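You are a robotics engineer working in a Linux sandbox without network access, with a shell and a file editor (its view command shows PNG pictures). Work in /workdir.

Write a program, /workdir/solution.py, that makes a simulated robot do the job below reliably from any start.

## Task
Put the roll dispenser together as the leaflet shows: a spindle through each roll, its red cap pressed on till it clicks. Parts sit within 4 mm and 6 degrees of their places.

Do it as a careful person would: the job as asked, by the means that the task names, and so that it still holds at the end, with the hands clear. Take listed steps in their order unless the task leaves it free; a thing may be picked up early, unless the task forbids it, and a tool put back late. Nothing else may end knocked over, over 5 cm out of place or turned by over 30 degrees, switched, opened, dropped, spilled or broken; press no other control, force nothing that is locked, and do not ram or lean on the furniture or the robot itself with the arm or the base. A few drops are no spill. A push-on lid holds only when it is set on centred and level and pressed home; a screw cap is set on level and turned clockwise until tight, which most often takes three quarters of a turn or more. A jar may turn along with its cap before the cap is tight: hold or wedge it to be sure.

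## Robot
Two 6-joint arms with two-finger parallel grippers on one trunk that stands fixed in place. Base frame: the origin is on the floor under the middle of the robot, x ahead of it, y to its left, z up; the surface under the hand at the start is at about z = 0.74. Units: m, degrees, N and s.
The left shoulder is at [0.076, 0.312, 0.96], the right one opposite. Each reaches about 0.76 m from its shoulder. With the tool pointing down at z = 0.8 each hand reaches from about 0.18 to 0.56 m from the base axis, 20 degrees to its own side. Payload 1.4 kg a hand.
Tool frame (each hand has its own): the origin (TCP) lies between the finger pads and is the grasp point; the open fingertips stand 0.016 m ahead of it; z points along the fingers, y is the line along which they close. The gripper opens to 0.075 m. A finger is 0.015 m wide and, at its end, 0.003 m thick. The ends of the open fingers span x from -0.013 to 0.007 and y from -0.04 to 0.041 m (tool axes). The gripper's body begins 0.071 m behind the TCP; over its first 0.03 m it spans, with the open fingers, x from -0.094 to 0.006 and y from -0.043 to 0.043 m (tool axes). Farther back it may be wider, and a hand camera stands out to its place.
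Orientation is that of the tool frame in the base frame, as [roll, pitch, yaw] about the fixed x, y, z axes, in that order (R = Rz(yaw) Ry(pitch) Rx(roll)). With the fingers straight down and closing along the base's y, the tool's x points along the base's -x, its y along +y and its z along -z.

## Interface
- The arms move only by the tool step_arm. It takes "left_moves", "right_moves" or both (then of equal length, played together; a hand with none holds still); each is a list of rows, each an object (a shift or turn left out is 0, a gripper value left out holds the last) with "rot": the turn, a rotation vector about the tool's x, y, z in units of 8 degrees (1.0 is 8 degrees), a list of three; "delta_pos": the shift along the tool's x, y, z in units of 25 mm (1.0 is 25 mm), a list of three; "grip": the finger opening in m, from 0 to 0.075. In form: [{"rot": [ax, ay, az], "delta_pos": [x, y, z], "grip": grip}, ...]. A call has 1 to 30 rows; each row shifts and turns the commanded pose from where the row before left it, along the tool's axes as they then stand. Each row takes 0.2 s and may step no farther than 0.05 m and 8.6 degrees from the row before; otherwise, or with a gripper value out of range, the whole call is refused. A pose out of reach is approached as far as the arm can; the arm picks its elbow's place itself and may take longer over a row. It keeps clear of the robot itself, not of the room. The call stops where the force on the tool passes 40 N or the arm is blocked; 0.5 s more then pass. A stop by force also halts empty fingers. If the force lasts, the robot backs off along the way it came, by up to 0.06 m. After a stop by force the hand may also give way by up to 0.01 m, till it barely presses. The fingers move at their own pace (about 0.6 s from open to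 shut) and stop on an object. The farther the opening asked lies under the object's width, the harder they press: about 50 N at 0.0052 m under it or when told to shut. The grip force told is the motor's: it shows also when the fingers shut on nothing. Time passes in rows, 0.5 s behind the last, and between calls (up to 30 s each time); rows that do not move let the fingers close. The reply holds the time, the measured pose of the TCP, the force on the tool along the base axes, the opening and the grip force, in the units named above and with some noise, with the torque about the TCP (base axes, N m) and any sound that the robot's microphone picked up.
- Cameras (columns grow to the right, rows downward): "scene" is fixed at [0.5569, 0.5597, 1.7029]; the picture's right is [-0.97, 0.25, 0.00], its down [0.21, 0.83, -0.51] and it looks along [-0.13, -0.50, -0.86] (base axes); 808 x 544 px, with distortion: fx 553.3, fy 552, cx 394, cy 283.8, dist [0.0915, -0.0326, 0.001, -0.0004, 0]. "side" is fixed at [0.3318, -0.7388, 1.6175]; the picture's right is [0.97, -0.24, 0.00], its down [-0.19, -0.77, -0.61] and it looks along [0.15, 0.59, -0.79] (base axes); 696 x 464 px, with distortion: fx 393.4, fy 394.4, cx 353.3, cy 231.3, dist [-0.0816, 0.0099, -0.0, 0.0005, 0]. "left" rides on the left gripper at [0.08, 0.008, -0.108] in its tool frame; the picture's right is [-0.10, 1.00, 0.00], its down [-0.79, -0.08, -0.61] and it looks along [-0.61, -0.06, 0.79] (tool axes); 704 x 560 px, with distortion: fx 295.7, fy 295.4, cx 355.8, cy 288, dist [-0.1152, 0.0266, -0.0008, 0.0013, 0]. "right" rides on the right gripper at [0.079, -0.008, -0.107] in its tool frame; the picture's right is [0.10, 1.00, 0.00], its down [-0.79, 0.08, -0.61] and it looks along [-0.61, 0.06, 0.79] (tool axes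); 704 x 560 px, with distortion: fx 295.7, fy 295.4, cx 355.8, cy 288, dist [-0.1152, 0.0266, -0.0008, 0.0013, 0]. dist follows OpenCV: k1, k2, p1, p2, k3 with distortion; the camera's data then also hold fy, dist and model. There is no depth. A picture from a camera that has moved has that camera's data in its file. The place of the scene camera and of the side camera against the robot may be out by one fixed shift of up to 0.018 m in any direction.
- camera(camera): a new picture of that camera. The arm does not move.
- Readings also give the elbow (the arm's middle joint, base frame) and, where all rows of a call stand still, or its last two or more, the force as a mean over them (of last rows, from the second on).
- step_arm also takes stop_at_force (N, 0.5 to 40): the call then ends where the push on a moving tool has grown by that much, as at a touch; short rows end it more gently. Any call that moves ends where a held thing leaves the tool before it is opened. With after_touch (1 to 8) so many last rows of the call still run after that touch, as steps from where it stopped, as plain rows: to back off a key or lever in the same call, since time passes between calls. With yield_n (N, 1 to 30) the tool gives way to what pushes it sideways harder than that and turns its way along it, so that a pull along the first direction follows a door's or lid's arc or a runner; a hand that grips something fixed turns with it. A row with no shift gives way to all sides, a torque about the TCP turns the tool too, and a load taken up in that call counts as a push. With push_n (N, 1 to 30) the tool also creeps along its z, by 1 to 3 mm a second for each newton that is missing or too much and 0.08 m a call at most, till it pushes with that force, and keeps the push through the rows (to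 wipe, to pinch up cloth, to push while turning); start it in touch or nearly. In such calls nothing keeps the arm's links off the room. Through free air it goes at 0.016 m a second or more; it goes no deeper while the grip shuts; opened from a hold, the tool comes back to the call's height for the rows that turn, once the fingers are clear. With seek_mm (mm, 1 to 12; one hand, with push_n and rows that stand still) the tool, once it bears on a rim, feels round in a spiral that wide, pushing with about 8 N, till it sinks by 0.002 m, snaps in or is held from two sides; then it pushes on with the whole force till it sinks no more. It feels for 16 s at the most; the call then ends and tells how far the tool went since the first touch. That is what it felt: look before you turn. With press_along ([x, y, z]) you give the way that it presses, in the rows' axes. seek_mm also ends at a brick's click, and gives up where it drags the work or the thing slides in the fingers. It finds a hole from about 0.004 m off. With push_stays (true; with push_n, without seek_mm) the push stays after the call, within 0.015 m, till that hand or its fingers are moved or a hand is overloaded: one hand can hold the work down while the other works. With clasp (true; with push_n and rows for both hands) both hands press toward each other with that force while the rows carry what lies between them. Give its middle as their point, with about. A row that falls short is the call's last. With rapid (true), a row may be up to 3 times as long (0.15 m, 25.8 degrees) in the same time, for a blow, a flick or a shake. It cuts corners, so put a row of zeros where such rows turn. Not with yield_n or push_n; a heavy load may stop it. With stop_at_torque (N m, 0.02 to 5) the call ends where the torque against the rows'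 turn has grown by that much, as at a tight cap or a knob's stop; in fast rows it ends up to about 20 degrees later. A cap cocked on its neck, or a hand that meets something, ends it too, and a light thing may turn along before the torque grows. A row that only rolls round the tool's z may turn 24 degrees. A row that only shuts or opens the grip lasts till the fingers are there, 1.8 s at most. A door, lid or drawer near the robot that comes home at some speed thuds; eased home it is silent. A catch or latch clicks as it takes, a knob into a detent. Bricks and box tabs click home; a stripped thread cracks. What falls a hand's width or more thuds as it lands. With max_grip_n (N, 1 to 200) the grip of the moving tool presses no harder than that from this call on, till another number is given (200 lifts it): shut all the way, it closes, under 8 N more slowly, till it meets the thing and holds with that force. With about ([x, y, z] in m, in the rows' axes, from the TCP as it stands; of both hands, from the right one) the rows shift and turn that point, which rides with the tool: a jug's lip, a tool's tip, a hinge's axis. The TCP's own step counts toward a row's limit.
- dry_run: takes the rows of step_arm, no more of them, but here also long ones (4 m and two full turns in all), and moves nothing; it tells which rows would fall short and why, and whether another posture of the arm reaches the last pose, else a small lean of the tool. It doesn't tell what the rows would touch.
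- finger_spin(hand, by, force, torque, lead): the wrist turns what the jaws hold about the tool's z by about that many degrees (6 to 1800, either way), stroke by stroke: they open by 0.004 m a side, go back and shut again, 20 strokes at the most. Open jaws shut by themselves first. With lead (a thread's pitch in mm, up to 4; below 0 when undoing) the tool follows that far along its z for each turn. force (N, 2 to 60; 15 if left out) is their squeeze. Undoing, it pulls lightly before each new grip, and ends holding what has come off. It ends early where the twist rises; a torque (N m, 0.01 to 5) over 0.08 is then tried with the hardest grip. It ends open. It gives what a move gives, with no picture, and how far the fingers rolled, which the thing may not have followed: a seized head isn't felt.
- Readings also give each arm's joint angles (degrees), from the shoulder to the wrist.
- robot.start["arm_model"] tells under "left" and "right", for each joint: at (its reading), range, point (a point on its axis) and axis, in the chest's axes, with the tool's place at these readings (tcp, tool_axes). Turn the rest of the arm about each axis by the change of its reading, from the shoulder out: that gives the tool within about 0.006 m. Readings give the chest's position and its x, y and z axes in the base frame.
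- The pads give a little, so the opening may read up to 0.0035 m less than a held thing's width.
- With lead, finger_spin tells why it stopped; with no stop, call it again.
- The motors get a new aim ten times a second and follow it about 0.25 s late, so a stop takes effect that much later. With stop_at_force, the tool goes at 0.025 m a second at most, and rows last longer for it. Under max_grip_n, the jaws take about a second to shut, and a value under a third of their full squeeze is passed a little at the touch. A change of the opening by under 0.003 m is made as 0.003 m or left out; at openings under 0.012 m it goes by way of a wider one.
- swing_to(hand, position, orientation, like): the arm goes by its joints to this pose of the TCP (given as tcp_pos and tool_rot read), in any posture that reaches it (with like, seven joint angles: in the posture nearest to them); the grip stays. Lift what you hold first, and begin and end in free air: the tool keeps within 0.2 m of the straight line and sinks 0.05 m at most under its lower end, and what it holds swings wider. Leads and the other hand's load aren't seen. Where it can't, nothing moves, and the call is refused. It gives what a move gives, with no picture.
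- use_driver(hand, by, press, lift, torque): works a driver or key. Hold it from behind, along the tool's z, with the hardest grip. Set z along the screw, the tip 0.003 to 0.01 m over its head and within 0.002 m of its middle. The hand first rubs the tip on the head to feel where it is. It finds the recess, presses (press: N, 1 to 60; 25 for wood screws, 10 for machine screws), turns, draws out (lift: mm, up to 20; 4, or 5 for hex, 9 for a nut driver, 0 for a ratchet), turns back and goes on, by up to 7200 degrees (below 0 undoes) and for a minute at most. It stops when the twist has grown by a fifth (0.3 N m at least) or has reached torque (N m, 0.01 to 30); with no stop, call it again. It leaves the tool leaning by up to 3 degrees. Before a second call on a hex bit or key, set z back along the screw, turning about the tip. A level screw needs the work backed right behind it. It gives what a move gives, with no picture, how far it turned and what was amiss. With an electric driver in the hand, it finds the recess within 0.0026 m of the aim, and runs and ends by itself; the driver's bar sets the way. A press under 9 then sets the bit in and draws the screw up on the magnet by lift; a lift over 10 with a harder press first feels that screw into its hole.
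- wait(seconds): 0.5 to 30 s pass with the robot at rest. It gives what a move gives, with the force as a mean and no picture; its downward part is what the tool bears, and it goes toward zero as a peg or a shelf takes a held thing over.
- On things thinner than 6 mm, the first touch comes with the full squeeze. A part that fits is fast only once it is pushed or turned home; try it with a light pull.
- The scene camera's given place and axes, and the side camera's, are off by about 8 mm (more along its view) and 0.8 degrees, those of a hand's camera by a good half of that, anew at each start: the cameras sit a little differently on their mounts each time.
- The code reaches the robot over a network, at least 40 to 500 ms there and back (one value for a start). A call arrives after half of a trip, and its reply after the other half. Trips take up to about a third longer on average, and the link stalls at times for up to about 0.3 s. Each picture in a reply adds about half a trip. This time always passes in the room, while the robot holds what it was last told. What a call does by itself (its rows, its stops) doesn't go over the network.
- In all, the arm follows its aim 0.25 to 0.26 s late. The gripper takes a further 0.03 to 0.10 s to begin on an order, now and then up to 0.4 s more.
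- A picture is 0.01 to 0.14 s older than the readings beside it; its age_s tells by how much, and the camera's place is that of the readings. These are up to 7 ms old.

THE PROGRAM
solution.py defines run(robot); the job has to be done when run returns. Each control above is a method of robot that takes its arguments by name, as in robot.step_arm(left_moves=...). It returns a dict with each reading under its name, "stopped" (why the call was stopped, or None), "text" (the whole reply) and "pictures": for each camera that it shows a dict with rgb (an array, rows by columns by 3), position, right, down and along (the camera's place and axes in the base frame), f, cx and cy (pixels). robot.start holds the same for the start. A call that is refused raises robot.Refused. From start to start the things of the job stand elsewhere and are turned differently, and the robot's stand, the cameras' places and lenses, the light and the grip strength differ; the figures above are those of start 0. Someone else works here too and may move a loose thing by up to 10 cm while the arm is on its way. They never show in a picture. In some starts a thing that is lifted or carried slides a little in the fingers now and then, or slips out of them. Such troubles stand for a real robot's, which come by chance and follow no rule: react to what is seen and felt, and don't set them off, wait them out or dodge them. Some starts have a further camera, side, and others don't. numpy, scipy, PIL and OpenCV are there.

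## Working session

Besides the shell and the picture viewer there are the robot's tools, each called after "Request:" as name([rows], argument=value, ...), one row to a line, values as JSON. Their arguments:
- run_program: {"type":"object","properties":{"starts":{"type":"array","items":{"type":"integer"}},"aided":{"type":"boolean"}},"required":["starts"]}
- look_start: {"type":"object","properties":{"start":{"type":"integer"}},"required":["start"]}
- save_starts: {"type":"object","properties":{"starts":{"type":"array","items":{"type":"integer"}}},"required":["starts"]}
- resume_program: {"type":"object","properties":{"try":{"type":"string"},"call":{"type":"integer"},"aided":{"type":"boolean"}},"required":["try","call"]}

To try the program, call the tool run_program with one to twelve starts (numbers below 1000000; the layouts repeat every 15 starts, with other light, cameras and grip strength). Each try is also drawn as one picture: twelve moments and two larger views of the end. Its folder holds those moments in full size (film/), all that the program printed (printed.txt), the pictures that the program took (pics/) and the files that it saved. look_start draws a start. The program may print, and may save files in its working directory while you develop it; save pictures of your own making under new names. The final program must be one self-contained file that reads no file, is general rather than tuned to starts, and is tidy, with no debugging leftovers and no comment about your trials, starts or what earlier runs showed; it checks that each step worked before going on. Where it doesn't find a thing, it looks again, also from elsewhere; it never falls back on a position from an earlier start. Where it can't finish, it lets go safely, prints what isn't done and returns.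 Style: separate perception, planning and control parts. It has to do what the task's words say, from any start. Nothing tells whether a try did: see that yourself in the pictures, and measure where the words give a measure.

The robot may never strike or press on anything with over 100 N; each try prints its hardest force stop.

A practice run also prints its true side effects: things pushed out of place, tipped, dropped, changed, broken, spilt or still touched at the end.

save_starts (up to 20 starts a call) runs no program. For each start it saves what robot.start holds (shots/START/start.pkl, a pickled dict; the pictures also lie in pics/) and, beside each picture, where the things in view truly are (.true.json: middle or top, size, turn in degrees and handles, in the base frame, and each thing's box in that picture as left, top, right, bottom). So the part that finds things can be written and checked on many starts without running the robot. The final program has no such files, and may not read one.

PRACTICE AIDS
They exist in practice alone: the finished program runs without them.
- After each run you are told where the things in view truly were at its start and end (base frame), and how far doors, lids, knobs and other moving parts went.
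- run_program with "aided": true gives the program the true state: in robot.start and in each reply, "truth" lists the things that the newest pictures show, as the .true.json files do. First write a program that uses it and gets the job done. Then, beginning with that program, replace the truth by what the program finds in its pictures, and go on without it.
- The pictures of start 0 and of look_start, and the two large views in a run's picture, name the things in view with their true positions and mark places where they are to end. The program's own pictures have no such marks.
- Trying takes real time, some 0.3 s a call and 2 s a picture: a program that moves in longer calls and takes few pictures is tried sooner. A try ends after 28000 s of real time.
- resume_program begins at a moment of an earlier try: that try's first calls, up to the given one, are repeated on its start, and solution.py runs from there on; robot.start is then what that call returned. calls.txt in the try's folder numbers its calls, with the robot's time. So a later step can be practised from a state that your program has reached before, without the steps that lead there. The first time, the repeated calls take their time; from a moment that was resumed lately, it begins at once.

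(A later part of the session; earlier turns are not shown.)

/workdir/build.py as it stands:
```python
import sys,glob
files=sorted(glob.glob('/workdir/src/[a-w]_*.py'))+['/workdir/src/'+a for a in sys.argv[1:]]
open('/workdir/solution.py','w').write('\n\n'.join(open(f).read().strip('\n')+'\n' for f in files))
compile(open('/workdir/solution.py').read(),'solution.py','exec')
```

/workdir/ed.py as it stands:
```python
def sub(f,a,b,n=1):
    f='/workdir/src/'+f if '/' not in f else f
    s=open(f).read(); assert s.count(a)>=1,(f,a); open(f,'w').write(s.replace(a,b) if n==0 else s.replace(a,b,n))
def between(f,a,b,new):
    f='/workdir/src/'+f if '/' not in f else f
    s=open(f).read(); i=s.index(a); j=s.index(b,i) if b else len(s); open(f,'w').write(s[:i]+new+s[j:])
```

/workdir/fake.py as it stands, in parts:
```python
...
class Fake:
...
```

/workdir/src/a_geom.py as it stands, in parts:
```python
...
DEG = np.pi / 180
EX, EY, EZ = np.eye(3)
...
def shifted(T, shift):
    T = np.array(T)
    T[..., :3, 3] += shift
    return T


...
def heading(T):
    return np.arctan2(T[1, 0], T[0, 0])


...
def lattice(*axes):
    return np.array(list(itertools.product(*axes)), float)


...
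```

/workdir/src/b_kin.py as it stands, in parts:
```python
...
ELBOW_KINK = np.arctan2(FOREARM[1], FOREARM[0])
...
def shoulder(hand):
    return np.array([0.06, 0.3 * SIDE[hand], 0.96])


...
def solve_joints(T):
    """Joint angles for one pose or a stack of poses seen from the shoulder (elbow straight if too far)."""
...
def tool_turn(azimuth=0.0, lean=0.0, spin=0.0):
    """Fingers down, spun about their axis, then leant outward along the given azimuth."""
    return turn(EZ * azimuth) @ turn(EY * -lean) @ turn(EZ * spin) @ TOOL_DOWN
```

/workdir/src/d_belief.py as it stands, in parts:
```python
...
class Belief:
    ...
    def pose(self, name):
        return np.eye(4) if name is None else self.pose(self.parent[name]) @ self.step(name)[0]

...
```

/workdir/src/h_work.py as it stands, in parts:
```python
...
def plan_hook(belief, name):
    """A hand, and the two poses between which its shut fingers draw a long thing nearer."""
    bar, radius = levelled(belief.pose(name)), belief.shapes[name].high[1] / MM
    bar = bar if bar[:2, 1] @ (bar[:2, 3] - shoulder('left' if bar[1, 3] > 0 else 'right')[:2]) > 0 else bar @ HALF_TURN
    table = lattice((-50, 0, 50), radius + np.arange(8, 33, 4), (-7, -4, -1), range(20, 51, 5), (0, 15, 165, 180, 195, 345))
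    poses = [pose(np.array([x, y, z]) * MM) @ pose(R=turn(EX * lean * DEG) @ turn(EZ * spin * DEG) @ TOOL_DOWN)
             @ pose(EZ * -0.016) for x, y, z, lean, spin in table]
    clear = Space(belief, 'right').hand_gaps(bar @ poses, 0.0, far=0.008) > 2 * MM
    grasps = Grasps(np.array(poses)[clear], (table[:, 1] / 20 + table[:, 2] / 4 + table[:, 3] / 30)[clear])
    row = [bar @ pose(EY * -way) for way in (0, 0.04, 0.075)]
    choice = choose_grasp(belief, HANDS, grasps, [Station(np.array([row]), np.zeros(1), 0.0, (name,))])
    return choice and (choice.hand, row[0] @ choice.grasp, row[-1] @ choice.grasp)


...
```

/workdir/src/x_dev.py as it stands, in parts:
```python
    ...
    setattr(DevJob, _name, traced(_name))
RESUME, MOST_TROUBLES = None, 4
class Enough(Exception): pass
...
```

View /workdir/shots/3/pics/000_scene.png

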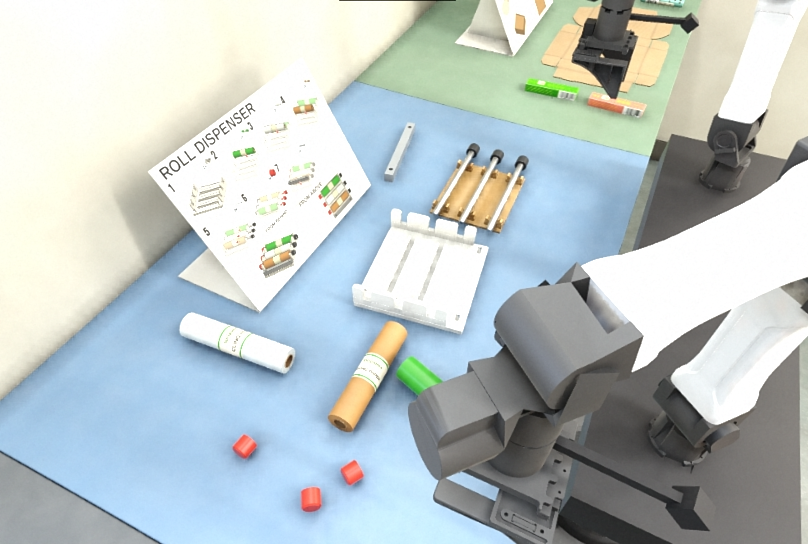

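```bash
cd /workdir; cat > t15.py <<'EOF'
import sys; sys.argv=['x']
exec(open('/workdir/fake.py').read())
for lean in (20,30,40,45,50,55,60):
    for spin in (90,):
        xs=np.arange(.5,.85,.002)
        T=np.array([pose((x,-.3,.758),tool_turn(0,lean*DEG,spin*DEG))@pose(EZ*-.016) for x in xs])
        q=solve_joints(shifted(T,-shoulder('right')))
        out=[]
        for m in (14,8,3):
            ok=(q[:,2]-ELBOW_KINK>m*DEG)
            out.append(round(xs[ok].max(),3))
        print(lean,spin,out,(q[ok][-1]/DEG).round())
for j in (1,2,3,4,5,6):
    R=Fake(3,0,j); print(j,R.P['bar'][:2,3].round(3),round(heading(R.P['bar'])/DEG))
EOF
python3 t15.py
```

```text
20 90 [np.float64(0.676), np.float64(0.678), np.float64(0.68)] [ 5. 83. 19. 58. -2. 86.]
30 90 [np.float64(0.718), np.float64(0.72), np.float64(0.722)] [ 4. 86. 17. 47. -2. 86.]
40 90 [np.float64(0.754), np.float64(0.756), np.float64(0.758)] [ 4. 87. 22. 32. -3. 87.]
45 90 [np.float64(0.77), np.float64(0.774), np.float64(0.774)] [ 4. 88. 22. 25. -3. 87.]
50 90 [np.float64(0.784), np.float64(0.788), np.float64(0.788)] [ 4. 90. 23. 18. -3. 87.]
55 90 [np.float64(0.796), np.float64(0.8), np.float64(0.8)] [ 4. 92. 23. 11. -3. 88.]
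60 90 [np.float64(0.806), np.float64(0.808), np.float64(0.81)] [ 4. 94. 22.  4. -4. 88.]
1 [ 0.73 -0.26] -78
2 [ 0.72 -0.25] -78
3 [ 0.71 -0.27] -80
4 [ 0.73 -0.26] -79
5 [ 0.72 -0.29] -80
6 [ 0.71 -0.26] -79
```

```bash
cd /workdir; python3 - <<'EOF'
from ed import *
sub('h_work.py',"lattice((-50, 0, 50), radius + np.arange(8, 33, 4), (-7, -4, -1), range(20, 51, 5), (0, 15, 165, 180, 195, 345))",
"lattice((-70, 0, 70), radius + np.arange(8, 33, 4), (-6, -2, 2, 5), range(20, 56, 5), (0, 15, 165, 180, 195, 345))")
EOF
python3 build.py x_dev.py; (python3 fake.py 0 3.1 3.2 3.3 > f0.txt 2>&1 &  python3 fake.py 0 3.4 3.5 3.7 > f1.txt 2>&1; wait); cat f0.txt f1.txt | uniq -c
```

```text
      1 The dispenser is put together.
      1 == 3: t 503 calls 241 pics 59 compute 16 (worst 6.1) real~24 min frame [335. 140.] -96 takes 16 {('fit_bar', 'bar', 'frame'): -0.9}
      1 The dispenser is put together.
      1 == 3: t 476 calls 229 pics 56 compute 15 (worst 5.8) real~23 min frame [335. 140.] -84 takes 15 {('fit_bar', 'bar', 'frame'): -0.9}
      1 The dispenser is put together.
      1 == 3: t 488 calls 230 pics 56 compute 15 (worst 5.9) real~24 min frame [350. 120.] -84 takes 15 {('fit_bar', 'bar', 'frame'): -0.2}
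      1 The dispenser is put together.
      1 == 3: t 501 calls 240 pics 59 compute 16 (worst 6.2) real~24 min frame [350. 140.] -84 takes 16 {('fit_bar', 'bar', 'frame'): -0.9}
      1 The dispenser is put together.
      1 == 3: t 505 calls 241 pics 59 compute 16 (worst 6.4) real~24 min frame [350. 120.] -90 takes 16 {('fit_bar', 'bar', 'frame'): -0.2}
      1 The dispenser is put together.
      1 == 3: t 507 calls 242 pics 59 compute 16 (worst 6.0) real~24 min frame [350. 120.] -84 takes 16 {('fit_bar', 'bar', 'frame'): -0.9}
```

```bash
cd /workdir; python3 - <<'EOF'
from ed import *
sub('x_dev.py',"RESUME, MOST_TROUBLES = None, 4","RESUME, MOST_TROUBLES = None, 6")
EOF
python3 build.py x_dev.py
```

```text
(no output)
```

Request:
run_program(starts=[15,16,17,18,19,20,23,25], aided=true)

```text
start 15: the program ran to its end; ended at 552 s after 266 calls; force stops 0; side effects: none; picture: runs/011_start15/film.png
truly, at the start (base frame, m): dispenser frame middle [0.329, 0.037, 0.769], turned -177.0 degrees; baking paper refill middle [0.369, 0.314, 0.762], turned -93.0 degrees; cling film refill middle [0.723, 0.286, 0.762], turned 14.0 degrees; food bag refill middle [0.569, -0.042, 0.762], turned 27.0 degrees; spindle middle [0.414, -0.312, 0.761], turned 3.0 degrees; spindle middle [0.474, -0.309, 0.761], turned 3.0 degrees; spindle middle [0.534, -0.306, 0.761], turned 3.0 degrees; guide bar middle [0.509, -0.533, 0.751], turned 171.0 degrees; end cap middle [0.521, 0.275, 0.754], turned 19.0 degrees; end cap middle [0.437, 0.347, 0.754], turned -22.0 degrees; end cap middle [0.567, 0.385, 0.754], turned -16.0 degrees; spindle rest middle [0.473, -0.298, 0.752], turned -87.0 degrees; foil sample middle [0.298, -0.799, 0.751],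 turned -2.0 degrees
truly, at the end (base frame, m): dispenser frame middle [0.366, 0.056, 0.769], turned -77.0 degrees; baking paper refill middle [0.324, 0.047, 0.776], turned 103.0 degrees; cling film refill middle [0.382, 0.055, 0.776], turned -77.0 degrees; food bag refill middle [0.441, 0.072, 0.776], turned 103.0 degrees; spindle middle [0.414, -0.311, 0.761], turned 3.0 degrees; spindle middle [0.419, 0.041, 0.789], turned -166.0 degrees; spindle middle [0.533, -0.306, 0.761], turned 3.0 degrees; guide bar middle [0.509, -0.533, 0.751], turned 171.0 degrees; end cap middle [0.521, 0.275, 0.754], turned 19.0 degrees; end cap middle [0.437, 0.347, 0.754], turned -22.0 degrees; end cap middle [0.567, 0.385, 0.754], turned -16.0 degrees; spindle rest middle [0.472, -0.297, 0.752], turned -87.0 degrees; foil sample middle [0.298, -0.799, 0.751], turned -2.0 degrees; leaflet middle [0.816, -0.051, 0.873], turned -85.0 degrees
  call 156
Trying again: the left hand did not get hold of the white roll
  call 172
Trying again: the left hand did not get hold of the white roll
  call 182
Trying again: the left hand did not get hold of the white roll
  call 203
Trying again: the brown roll is nowhere to be seen
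  call 224
Trying again: the brown roll is nowhere to be seen
  call 245
Trying again: the brown roll is nowhere to be seen
Traceback (most recent call last):
  File "solution.py", line 2066, in fetch
    hand = self.take(name, *FITTING[name], targets)
  File "solution.py", line 2036, in take
    ready = self.approach(name, plan)
  File "solution.py", line 2015, in approach
    self.need(name, 'frame')
    ~~~~~~~~~^^^^^^^^^^^^^^^
  File "solution.py", line 2008, in need
    self.find(name)
    ~~~~~~~~~^^^^^^
  File "solution.py", line 2003, in find
    raise Trouble(f'the {name} is nowhere to be seen')
<run_path>.Trouble: the brown roll is nowhere to be seen

During handling of the above exception, another exception occurred:

Traceback (most recent call last):
  File "solution.py", line 2645, in run
    try: job.run()
         ~~~~~~~^^
  File "solution.py", line 2183, in run
    worked = self.attempt(step.work)
  File "solution.py", line 2198, in attempt
    self.recover(trouble)
    ~~~~~~~~~~~~^^^^^^^^^
  File "solution.py", line 2642, in limited
    if count[0] > MOST_TROUBLES: say('TROUBLE', trouble); raise Enough(str(trouble))
                                                          ^^^^^^^^^^^^^^^^^^^^^^^^^^
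<run_path>.Enough: the brown roll is nowhere to be seen

start 16: the program ran to its end; ended at 663 s after 399 calls; force stops 0; side effects: none; picture: runs/011_start16/film.png
truly, at the start (base frame, m): dispenser frame middle [0.512, 0.25, 0.769], turned -85.0 degrees; baking paper refill middle [0.25, 0.682, 0.762], turned -90.0 degrees; cling film refill middle [0.271, 0.342, 0.762], turned 72.0 degrees; food bag refill middle [0.561, 0.514, 0.762], turned -73.0 degrees; spindle middle [0.299, -0.072, 0.761], turned 32.0 degrees; spindle middle [0.35, -0.04, 0.761], turned 32.0 degrees; spindle middle [0.401, -0.008, 0.761], turned 32.0 degrees; guide bar middle [0.511, -0.253, 0.751], turned -14.0 degrees; end cap middle [0.378, 0.642, 0.754], turned 11.0 degrees; end cap middle [0.5, 0.701, 0.754], turned -4.0 degrees; end cap middle [0.444, 0.674, 0.754], turned -19.0 degrees; foil sample middle [0.248, -0.549, 0.751], turned -2.0 degrees; paper sample middle [0.423, -0.554, 0.751], turned 3.0 degrees; spindle rest middle [0.344, -0.031, 0.752], turned -58.0 degrees; sample box inner wall middle [0.338, -0.669, 0.741], turned to -0.0 degrees (shut 90.0, open 0.0); sample box wall top middle [0.338, -0.7, 0.741], turned to -0.0 degrees (shut 90.0, open 0.0)
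truly, at the end (base frame, m): dispenser frame middle [0.445, 0.302, 0.769], turned -108.0 degrees; baking paper refill middle [0.403, 0.317, 0.776], turned -108.0 degrees; cling film refill middle [0.46, 0.299, 0.776], turned -108.0 degrees; food bag refill middle [0.518, 0.28, 0.776], turned -107.0 degrees; spindle middle [0.401, 0.31, 0.776], turned 162.0 degrees; spindle middle [0.517, 0.276, 0.776], turned 162.0 degrees; spindle middle [0.459, 0.294, 0.776], turned -18.0 degrees; guide bar middle [0.36, 0.329, 0.765], turned 72.0 degrees; end cap middle [0.441, 0.435, 0.776], turned -18.0 degrees; end cap middle [0.498, 0.419, 0.776], turned -18.0 degrees; end cap middle [0.556, 0.4, 0.776], turned 162.0 degrees; foil sample middle [0.248, -0.549, 0.751], turned -2.0 degrees; paper sample middle [0.423, -0.554, 0.751], turned 3.0 degrees; sample box inner wall middle [0.338, -0.669, 0.741], turned to -0.0 degrees (shut 90.0, open 0.0); sample box wall top middle [0.338, -0.7, 0.741], turned to -0.0 degrees (shut 90.0, open 0.0); sample box right front ear middle [0.201, -0.732, 0.741], turned to -0.0 degrees (shut 90.0, open 0.0)
truly, parts that move: sample box inner wall turns from 90 (shut) to 0 (open) degrees: -0 at the start, -0 to -0 on the way, -0 at the end; sample box wall top turns from 90 (shut) to 0 (open) degrees: -0 at the start, -0 to -0 on the way, -0 at the end; sample box front wall turns from 90 (shut) to 0 (open) degrees: -0 at the start, -0 to -0 on the way, -0 at the end; sample box right front ear turns from 90 (shut) to 0 (open) degrees: -0 at the start, -0 to -0 on the way, -0 at the end
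The dispenser is put together.

start 17: the program ran to its end; ended at 486 s after 230 calls; force stops 0; side effects: none; picture: runs/011_start17/film.png
truly, at the start (base frame, m): dispenser frame middle [0.553, -0.029, 0.769], turned -92.0 degrees; baking paper refill middle [0.525, 0.208, 0.762], turned -81.0 degrees; cling film refill middle [0.623, 0.236, 0.762], turned -83.0 degrees; food bag refill middle [0.371, 0.251, 0.762], turned -165.0 degrees; spindle middle [0.435, -0.303, 0.761], turned -9.0 degrees; spindle middle [0.494, -0.312, 0.761], turned -9.0 degrees; spindle middle [0.554, -0.322, 0.761], turned -9.0 degrees; guide bar middle [0.625, -0.56, 0.751], turned -145.0 degrees; end cap middle [0.426, 0.34, 0.754], turned -4.0 degrees; end cap middle [0.352, 0.467, 0.754], turned 13.0 degrees; end cap middle [0.479, 0.381, 0.754], turned -37.0 degrees; spindle rest middle [0.496, -0.301, 0.752], turned -99.0 degrees; foil sample middle [0.298, -0.799, 0.751], turned -2.0 degrees
truly, at the end (base frame, m): dispenser frame middle [0.37, 0.203, 0.769], turned -92.0 degrees; baking paper refill middle [0.326, 0.21, 0.776], turned 87.0 degrees; cling film refill middle [0.385, 0.203, 0.776], turned 88.0 degrees; food bag refill middle [0.447, 0.199, 0.776], turned 88.0 degrees; spindle middle [0.257, -0.327, 0.751], turned 10.0 degrees; spindle middle [0.494, -0.312, 0.761], turned -9.0 degrees; spindle middle [0.554, -0.322, 0.761], turned -9.0 degrees; guide bar middle [0.625, -0.56, 0.751], turned -145.0 degrees; end cap middle [0.426, 0.34, 0.754], turned -4.0 degrees; end cap middle [0.352, 0.467, 0.754], turned 13.0 degrees; end cap middle [0.479, 0.381, 0.754], turned -37.0 degrees; spindle rest middle [0.496, -0.301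, 0.752], turned -99.0 degrees; leaflet middle [0.797, 0.046, 0.873], turned -89.0 degrees; foil sample middle [0.298, -0.799, 0.751], turned -2.0 degrees
  call 98
Trying again: the spindle sticks in the roll
  call 131
Trying again: the frame is nowhere to be seen
  call 155
Trying again: the left hand did not get hold of the frame
  call 186
Trying again: the left hand did not get hold of the green roll
  call 199
Trying again: the left hand did not get hold of the green roll
  call 214
Trying again: the left hand did not get hold of the green roll
Traceback (most recent call last):
  File "solution.py", line 2630, in method
    return getattr(Job, name)(self, *a, **k)
           ~~~~~~~~~~~~~~~~~~^^^^^^^^^^^^^^^
  File "solution.py", line 2340, in seat_roll
    hand = self.fetch(name, lambda: [station()])
  File "solution.py", line 2066, in fetch
    hand = self.take(name, *FITTING[name], targets)
  File "solution.py", line 2040, in take
    self.close_in(hand, tool, name)
    ~~~~~~~~~~~~~^^^^^^^^^^^^^^^^^^
  File "solution.py", line 2053, in close_in
    raise Trouble(f'the {hand} hand did not get hold of the {name}')
<run_path>.Trouble: the left hand did not get hold of the green roll

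During handling of the above exception, another exception occurred:

Traceback (most recent call last):
  File "solution.py", line 2645, in run
    try: job.run()
         ~~~~~~~^^
  File "solution.py", line 2183, in run
    worked = self.attempt(step.work)
  File "solution.py", line 2198, in attempt
    self.recover(trouble)
    ~~~~~~~~~~~~^^^^^^^^^
  File "solution.py", line 2642, in limited
    if count[0] > MOST_TROUBLES: say('TROUBLE', trouble); raise Enough(str(trouble))
                                                          ^^^^^^^^^^^^^^^^^^^^^^^^^^
<run_path>.Enough: the left hand did not get hold of the green roll

start 18: the program did not end by itself; ended at 624 s after 282 calls; force stops 0; side effects: none; picture: runs/011_start18/film.png
truly, at the start (base frame, m): dispenser frame middle [0.506, 0.087, 0.769], turned -82.0 degrees; baking paper refill middle [0.491, 0.339, 0.762], turned -90.0 degrees; cling film refill middle [0.724, 0.385, 0.762], turned 4.0 degrees; food bag refill middle [0.351, 0.334, 0.762], turned 161.0 degrees; spindle middle [0.437, -0.209, 0.761], turned 2.0 degrees; spindle middle [0.497, -0.207, 0.761], turned 2.0 degrees; spindle middle [0.557, -0.205, 0.761], turned 2.0 degrees; guide bar middle [0.723, -0.259, 0.751], turned -79.0 degrees; end cap middle [0.44, 0.494, 0.754], turned -30.0 degrees; end cap middle [0.472, 0.552, 0.754], turned 35.0 degrees; end cap middle [0.603, 0.529, 0.754], turned -7.0 degrees; spindle rest middle [0.496, -0.196, 0.752], turned -88.0 degrees; foil sample middle [0.298, -0.699, 0.751], turned -2.0 degrees; paper sample middle [0.473, -0.704, 0.751], turned 3.0 degrees
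truly, at the end (base frame, m): dispenser frame middle [0.334, 0.296, 0.769], turned -74.0 degrees; baking paper refill middle [0.344, 0.564, 0.762], turned 30.0 degrees; cling film refill middle [0.348, 0.303, 0.776], turned -74.0 degrees; food bag refill middle [0.407, 0.315, 0.776], turned -74.0 degrees; spindle middle [0.437, -0.209, 0.761], turned 2.0 degrees; spindle middle [0.562, -0.424, 0.751], turned -86.0 degrees; spindle middle [0.336, 0.56, 0.758], turned -60.0 degrees; guide bar middle [0.723, -0.259, 0.751], turned -79.0 degrees; end cap middle [0.44, 0.494, 0.754], turned -30.0 degrees; end cap middle [0.472, 0.552, 0.754], turned 35.0 degrees; end cap middle [0.603, 0.529, 0.754], turned -7.0 degrees; foil sample middle [0.298, -0.699, 0.751], turned -2.0 degrees; spindle rest middle [0.496, -0.196, 0.752], turned -88.0 degrees; paper sample middle [0.473, -0.704, 0.751], turned 3.0 degrees
truly, parts that move: sample box inner wall turns from 90 (shut) to 0 (open) degrees: -0 at the start, -0 to -0 on the way, -0 at the end; sample box wall top turns from 90 (shut) to 0 (open) degrees: -0 at the start, -0 to -0 on the way, -0 at the end
  call 136
Trying again: the spindle sticks in the roll
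  call 172
Trying again: the frame is nowhere to be seen
  call 196
Trying again: the left hand did not get hold of the green roll
  call 226
Trying again: the left hand did not get hold of the brown roll
  call 240
Trying again: the left hand did not get hold of the brown roll
  call 259
Trying again: the frame cannot be slid to its site

start 19: the program ran to its end; ended at 543 s after 334 calls; force stops 0; side effects: none; picture: runs/011_start19/film.png
truly, at the start (base frame, m): dispenser frame middle [0.493, -0.258, 0.769], turned -93.0 degrees; baking paper refill middle [0.507, -0.023, 0.762], turned -89.0 degrees; cling film refill middle [0.711, 0.067, 0.762], turned -25.0 degrees; food bag refill middle [0.256, -0.202, 0.762], turned -96.0 degrees; spindle middle [0.441, -0.524, 0.761], turned -4.0 degrees; spindle middle [0.501, -0.528, 0.761], turned -4.0 degrees; spindle middle [0.561, -0.532, 0.761], turned -4.0 degrees; guide bar middle [0.291, -0.575, 0.751], turned -58.0 degrees; end cap middle [0.324, 0.133, 0.754], turned 26.0 degrees; end cap middle [0.359, 0.228, 0.754], turned 25.0 degrees; end cap middle [0.458, 0.16, 0.754], turned 2.0 degrees; spindle rest middle [0.501, -0.517, 0.752], turned -94.0 degrees
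truly, at the end (base frame, m): dispenser frame middle [0.458, -0.174, 0.769], turned -90.0 degrees; baking paper refill middle [0.413, -0.173, 0.776], turned 90.0 degrees; cling film refill middle [0.474, -0.175, 0.776], turned 90.0 degrees; food bag refill middle [0.534, -0.173, 0.776], turned 90.0 degrees; spindle middle [0.413, -0.179, 0.776], turned 0.0 degrees; spindle middle [0.474, -0.178, 0.776], turned 0.0 degrees; spindle middle [0.534, -0.179, 0.776], turned 0.0 degrees; guide bar middle [0.369, -0.174, 0.765], turned 90.0 degrees; end cap middle [0.473, -0.047, 0.776], turned 0.0 degrees; end cap middle [0.533, -0.048, 0.776], turned 0.0 degrees; end cap middle [0.413, -0.048, 0.776], turned 0.0 degrees; red label screen middle [0.407, 0.525, 0.746], turned -85.0 degrees; yellow label screen middle [0.492, 0.547, 0.746], turned -93.0 degrees; spindle rest middle [0.501, -0.517, 0.752], turned -94.0 degrees
The dispenser is put together.

start 20: the program ran to its end; ended at 832 s after 513 calls; force stops 0; side effects: none; picture: runs/011_start20/film.png
truly, at the start (base frame, m): dispenser frame middle [0.359, -0.227, 0.769], turned 93.0 degrees; baking paper refill middle [0.553, -0.114, 0.762], turned -92.0 degrees; cling film refill middle [0.62, -0.061, 0.762], turned -91.0 degrees; food bag refill middle [0.466, 0.202, 0.762], turned -178.0 degrees; spindle middle [0.351, -0.517, 0.761], turned -24.0 degrees; spindle middle [0.406, -0.541, 0.761], turned -24.0 degrees; spindle middle [0.461, -0.566, 0.761], turned -24.0 degrees; guide bar middle [0.542, -0.806, 0.751], turned 177.0 degrees; end cap middle [0.345, 0.057, 0.754], turned -23.0 degrees; end cap middle [0.445, 0.137, 0.754], turned 17.0 degrees; end cap middle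 [0.571, 0.088, 0.754], turned -6.0 degrees; red label screen middle [0.457, 0.475, 0.746], turned -85.0 degrees; spindle rest middle [0.41, -0.531, 0.752], turned -114.0 degrees; yellow label screen middle [0.542, 0.497, 0.746], turned -93.0 degrees
truly, at the end (base frame, m): dispenser frame middle [0.399, -0.175, 0.769], turned -79.0 degrees; baking paper refill middle [0.356, -0.183, 0.776], turned 101.0 degrees; cling film refill middle [0.415, -0.171, 0.776], turned 101.0 degrees; food bag refill middle [0.474, -0.162, 0.776], turned -79.0 degrees; spindle middle [0.475, -0.167, 0.776], turned -169.0 degrees; spindle middle [0.357, -0.188, 0.776], turned 11.0 degrees; spindle middle [0.416, -0.177, 0.776], turned 11.0 degrees; guide bar middle [0.312, -0.191, 0.765], turned 101.0 degrees; end cap middle [0.332, -0.059, 0.776], turned 11.0 degrees; end cap middle [0.392, -0.048, 0.776], turned 11.0 degrees; end cap middle [0.45, -0.038, 0.776], turned -169.0 degrees; spindle rest middle [0.41, -0.531, 0.752], turned -114.0 degrees; yellow label screen middle [0.542, 0.497, 0.746], turned -93.0 degrees
truly, parts that move: sample box inner wall turns from 90 (shut) to 0 (open) degrees: -0 at the start, -0 to -0 on the way, -0 at the end
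  call 387
Trying again: the cap does not click on
The dispenser is put together.

start 23: the program ran to its end; ended at 741 s after 416 calls; force stops 0; side effects: none; picture: runs/011_start23/film.png
truly, at the start (base frame, m): dispenser frame middle [0.545, 0.224, 0.769], turned 93.0 degrees; baking paper refill middle [0.258, 0.46, 0.762], turned -85.0 degrees; cling film refill middle [0.637, 0.514, 0.762], turned 4.0 degrees; food bag refill middle [0.358, 0.303, 0.762], turned -103.0 degrees; spindle middle [0.383, -0.034, 0.761], turned -31.0 degrees; spindle middle [0.435, -0.065, 0.761], turned -31.0 degrees; spindle middle [0.486, -0.096, 0.761], turned -31.0 degrees; guide bar middle [0.635, -0.317, 0.751], turned 23.0 degrees; end cap middle [0.514, 0.628, 0.754], turned -15.0 degrees; end cap middle [0.452, 0.619, 0.754], turned 19.0 degrees; end cap middle [0.398, 0.606, 0.754], turned 23.0 degrees; spindle rest middle [0.44, -0.055, 0.752], turned -121.0 degrees
truly, at the end (base frame, m): dispenser frame middle [0.4, 0.307, 0.769], turned -77.0 degrees; baking paper refill middle [0.357, 0.297, 0.776], turned 103.0 degrees; cling film refill middle [0.415, 0.311, 0.776], turned -77.0 degrees; food bag refill middle [0.473, 0.325, 0.776], turned 103.0 degrees; spindle middle [0.359, 0.293, 0.776], turned 13.0 degrees; spindle middle [0.417, 0.305, 0.776], turned -167.0 degrees; spindle middle [0.475, 0.319, 0.776], turned -167.0 degrees; guide bar middle [0.313, 0.287, 0.765], turned 103.0 degrees; end cap middle [0.329, 0.421, 0.776], turned 13.0 degrees; end cap middle [0.387, 0.433, 0.776], turned 13.0 degrees; end cap middle [0.445, 0.446, 0.776], turned 13.0 degrees; foil sample middle [0.298, -0.599, 0.751], turned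 -2.0 degrees; paper sample middle [0.473, -0.604, 0.751], turned 3.0 degrees; sample box inner wall middle [0.388, -0.719, 0.741], turned to -0.0 degrees (shut 90.0, open 0.0); sample box wall top middle [0.388, -0.75, 0.741], turned to -0.0 degrees (shut 90.0, open 0.0); sample box right front ear middle [0.251, -0.782, 0.741], turned to -0.0 degrees (shut 90.0, open 0.0)
truly, parts that move: sample box inner wall turns from 90 (shut) to 0 (open) degrees: -0 at the start, -0 to -0 on the way, -0 at the end; sample box wall top turns from 90 (shut) to 0 (open) degrees: -0 at the start, -0 to -0 on the way, -0 at the end; sample box right front ear turns from 90 (shut) to 0 (open) degrees: -0 at the start, -0 to -0 on the way, -0 at the end; sample box front wall turns from 90 (shut) to 0 (open) degrees: -0 at the start, -0 to -0 on the way, -0 at the end
  call 42
Trying again: the frame cannot be slid to its site
  call 328
Trying again: the right hand did not get hold of the spindle 1
The dispenser is put together.

start 25: the program ran to its end; ended at 719 s after 303 calls; force stops 0; side effects: none; picture: runs/011_start25/film.png
truly, at the start (base frame, m): dispenser frame middle [0.453, 0.291, 0.769], turned -1.0 degrees; baking paper refill middle [0.514, 0.548, 0.762], turned -84.0 degrees; cling film refill middle [0.685, 0.565, 0.762], turned 178.0 degrees; food bag refill middle [0.371, 0.569, 0.762], turned 38.0 degrees; spindle middle [0.331, 0.006, 0.761], turned -15.0 degrees; spindle middle [0.389, -0.01, 0.761], turned -15.0 degrees; spindle middle [0.447, -0.025, 0.761], turned -15.0 degrees; guide bar middle [0.616, -0.249, 0.751], turned -17.0 degrees; end cap middle [0.331, 0.69, 0.754], turned 30.0 degrees; end cap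 middle [0.521, 0.765, 0.754], turned -18.0 degrees; end cap middle [0.597, 0.634, 0.754], turned -19.0 degrees; spindle rest middle [0.391, 0.001, 0.752], turned -105.0 degrees
truly, at the end (base frame, m): dispenser frame middle [0.354, 0.339, 0.769], turned -90.0 degrees; baking paper refill middle [0.311, 0.34, 0.776], turned 90.0 degrees; cling film refill middle [0.371, 0.34, 0.776], turned -90.0 degrees; food bag refill middle [0.429, 0.343, 0.776], turned -90.0 degrees; spindle middle [0.311, 0.336, 0.776], turned 0.0 degrees; spindle middle [0.371, 0.335, 0.776], turned 0.0 degrees; spindle middle [0.431, 0.335, 0.776], turned 0.0 degrees; guide bar middle [0.616, -0.249, 0.751], turned -17.0 degrees; end cap middle [0.331, 0.69, 0.754], turned 30.0 degrees; end cap middle [0.521, 0.765, 0.754], turned -18.0 degrees; end cap middle [0.597, 0.634, 0.754], turned -19.0 degrees; foil sample middle [0.298, -0.499, 0.751], turned -2.0 degrees; paper sample middle [0.473, -0.504, 0.751], turned 3.0 degrees; sample box inner wall middle [0.388, -0.619, 0.741], turned to -0.0 degrees (shut 90.0, open 0.0); sample box wall top middle [0.388, -0.65, 0.741], turned to -0.0 degrees (shut 90.0, open 0.0); sample box right front ear middle [0.251, -0.682, 0.741], turned to -0.0 degrees (shut 90.0, open 0.0)
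truly, parts that move: sample box inner wall turns from 90 (shut) to 0 (open) degrees: -0 at the start, -0 to -0 on the way, -0 at the end; sample box right front ear turns from 90 (shut) to 0 (open) degrees: -0 at the start, -0 to -0 on the way, -0 at the end; sample box wall top turns from 90 (shut) to 0 (open) degrees: -0 at the start, -0 to -0 on the way, -0 at the end; sample box front wall turns from 90 (shut) to 0 (open) degrees: -0 at the start, -0 to -0 on the way, -0 at the end
  call 188
Trying again: the green roll is nowhere to be seen
  call 209
Trying again: the green roll is nowhere to be seen
  call 230
Trying again: the green roll is nowhere to be seen
  call 251
Trying again: the green roll is nowhere to be seen
  call 279
Trying again: the left hand did not get hold of the green roll
  call 296
Trying again: the left hand did not get hold of the green roll
Not done: laying in the green roll, fitting spindle 3, fitting cap 1, fitting cap 2, fitting cap 3, fitting the guide bar
```

```bash
cd /workdir; for s in 15 17 18 25; do echo "#### $s"; grep -n "====\|TROUBLE\|END" runs/011_start$s/trace.txt | cut -c1-170; done
```

```text
#### 15
17:==== place_frame() after call 16 t41
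18:==== place_frame() after call 16 t41
32:==== place_frame() after call 29 t79
46:==== seat_roll(0,) after call 43 t105
66:==== seat_roll(1,) after call 62 t134
84:==== centre_roll(0,) after call 79 t162
94:==== seat_roll(2,) after call 88 t175
112:==== fit_spindle() after call 105 t204
158:==== centre_roll(1,) after call 150 t274
165:TROUBLE the left hand did not get hold of the white roll ['attempt', 'method', 'centre_roll', 'take', 'close_in']
171:==== centre_roll(1,) after call 161 t298
183:TROUBLE the left hand did not get hold of the white roll ['attempt', 'method', 'centre_roll', 'take', 'close_in']
189:==== centre_roll(1,) after call 177 t340
195:TROUBLE the left hand did not get hold of the white roll ['attempt', 'method', 'centre_roll', 'take', 'close_in']
201:==== seat_roll(2,) after call 187 t360
218:TROUBLE the brown roll is nowhere to be seen ['attempt', 'method', 'seat_roll', 'fetch', 'take', 'approach', 'need', 'find']
224:==== seat_roll(2,) after call 208 t412
241:TROUBLE the brown roll is nowhere to be seen ['attempt', 'method', 'seat_roll', 'fetch', 'take', 'approach', 'need', 'find']
247:==== seat_roll(2,) after call 229 t462
264:TROUBLE the brown roll is nowhere to be seen ['attempt', 'method', 'seat_roll', 'fetch', 'take', 'approach', 'need', 'find']
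270:==== seat_roll(2,) after call 250 t510
287:TROUBLE the brown roll is nowhere to be seen
323:    if count[0] > MOST_TROUBLES: say('TROUBLE', trouble); raise Enough(str(trouble))
327:END 266 leaflet:(716,-50,741/-84) frame:-7,4,0/1 rest:-4,4,0/0 green:-7,5,-1/1 white:-7,5,0/1 brown:- bar:-2,4,0/0 s1:-6,4,0/1 s2:-42,11,-13/180 s3:-4,6,-1/0 c1:-9,7,
#### 17
17:==== place_frame() after call 16 t36
18:==== place_frame() after call 16 t36
34:==== seat_roll(0,) after call 31 t71
52:==== seat_roll(1,) after call 48 t97
67:==== seat_roll(2,) after call 62 t124
82:==== fit_spindle() after call 76 t152
105:TROUBLE the spindle sticks in the roll ['attempt', 'method', 'fit_spindle', 'push_in']
119:==== seat_roll(0,) after call 111 t208
140:TROUBLE the frame is nowhere to be seen ['attempt', 'method', 'seat_roll', 'fetch', 'take', 'approach', 'need', 'find']
159:==== place_frame() after call 149 t327
166:TROUBLE the left hand did not get hold of the frame ['attempt', 'method', 'place_frame', 'take', 'close_in']
172:==== seat_roll(0,) after call 160 t349
199:TROUBLE the left hand did not get hold of the green roll ['attempt', 'method', 'seat_roll', 'fetch', 'take', 'close_in']
205:==== seat_roll(0,) after call 191 t415
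214:TROUBLE the left hand did not get hold of the green roll ['attempt', 'method', 'seat_roll', 'fetch', 'take', 'close_in']
220:==== seat_roll(0,) after call 204 t439
231:TROUBLE the left hand did not get hold of the green roll ['attempt', 'method', 'seat_roll', 'fetch', 'take', 'close_in']
237:==== seat_roll(0,) after call 219 t466
249:TROUBLE the left hand did not get hold of the green roll
280:    if count[0] > MOST_TROUBLES: say('TROUBLE', trouble); raise Enough(str(trouble))
284:END 230 leaflet:(697,45,741/-89) frame:-6,3,0/0 rest:-7,1,0/0 green:-6,-8,-13/0 white:- brown:-6,2,0/0 bar:-7,2,0/0 s1:-8,4,-1/-10 s2:-7,2,-1/0 s3:-7,3,-1/0 c1:-5,3,-
#### 18
17:==== place_frame() after call 16 t45
18:==== place_frame() after call 16 t45
31:==== seat_roll(0,) after call 28 t74
48:==== seat_roll(1,) after call 44 t98
78:==== seat_roll(2,) after call 73 t147
97:==== fit_spindle() after call 91 t177
121:==== fit_spindle() after call 114 t216
144:TROUBLE the spindle sticks in the roll ['attempt', 'method', 'fit_spindle', 'push_in']
158:==== seat_roll(0,) after call 149 t273
182:TROUBLE the frame is nowhere to be seen ['attempt', 'method', 'seat_roll', 'fetch', 'take', 'approach', 'need', 'find']
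195:==== place_frame() after call 184 t398
208:TROUBLE the left hand did not get hold of the green roll ['attempt', 'method', 'place_frame', 'shift', 'take', 'close_in']
214:==== place_frame() after call 201 t443
232:==== place_frame() after call 218 t488
241:TROUBLE the left hand did not get hold of the brown roll ['attempt', 'method', 'place_frame', 'shift', 'take', 'close_in']
247:==== place_frame() after call 231 t514
257:TROUBLE the left hand did not get hold of the brown roll ['attempt', 'method', 'place_frame', 'shift', 'take', 'close_in']
263:==== place_frame() after call 245 t544
278:==== place_frame() after call 259 t580
279:TROUBLE the frame cannot be slid to its site ['attempt', 'method', 'place_frame']
285:==== place_frame() after call 264 t586
286:==== seat_roll(0,) after call 264 t586
305:==== seat_roll(1,) after call 282 t623
#### 25
17:==== place_frame() after call 16 t38
18:==== place_frame() after call 16 t38
33:==== seat_roll(0,) after call 30 t72
51:==== seat_roll(1,) after call 47 t98
80:==== seat_roll(2,) after call 75 t152
96:==== centre_roll(0,) after call 90 t177
105:==== fit_spindle() after call 98 t193
132:==== fit_spindle() after call 124 t236
155:==== fit_spindle() after call 146 t271
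181:==== seat_roll(0,) after call 171 t311
199:TROUBLE the green roll is nowhere to be seen ['attempt', 'method', 'seat_roll', 'fetch', 'take', 'approach', 'need', 'find']
205:==== seat_roll(0,) after call 193 t376
222:TROUBLE the green roll is nowhere to be seen ['attempt', 'method', 'seat_roll', 'fetch', 'take', 'approach', 'need', 'find']
228:==== seat_roll(0,) after call 214 t447
245:TROUBLE the green roll is nowhere to be seen ['attempt', 'method', 'seat_roll', 'fetch', 'take', 'approach', 'need', 'find']
251:==== seat_roll(0,) after call 235 t515
268:TROUBLE the green roll is nowhere to be seen ['attempt', 'method', 'seat_roll', 'fetch', 'take', 'approach', 'need', 'find']
274:==== seat_roll(0,) after call 256 t580
298:TROUBLE the left hand did not get hold of the green roll ['attempt', 'method', 'seat_roll', 'fetch', 'take', 'close_in']
305:==== seat_roll(0,) after call 285 t665
317:TROUBLE the left hand did not get hold of the green roll ['attempt', 'method', 'seat_roll', 'fetch', 'take', 'close_in']
325:END 303 leaflet:(670,288,741/-89) frame:1,1,0/0 rest:(397,1,740/-104) green:9,-8,-13/0 white:1,1,0/0 brown:1,0,0/0 bar:9,2,0/1 s1:-2,-1,1/1 s2:1,0,1/0 s3:- c1:-2,5,0/
```

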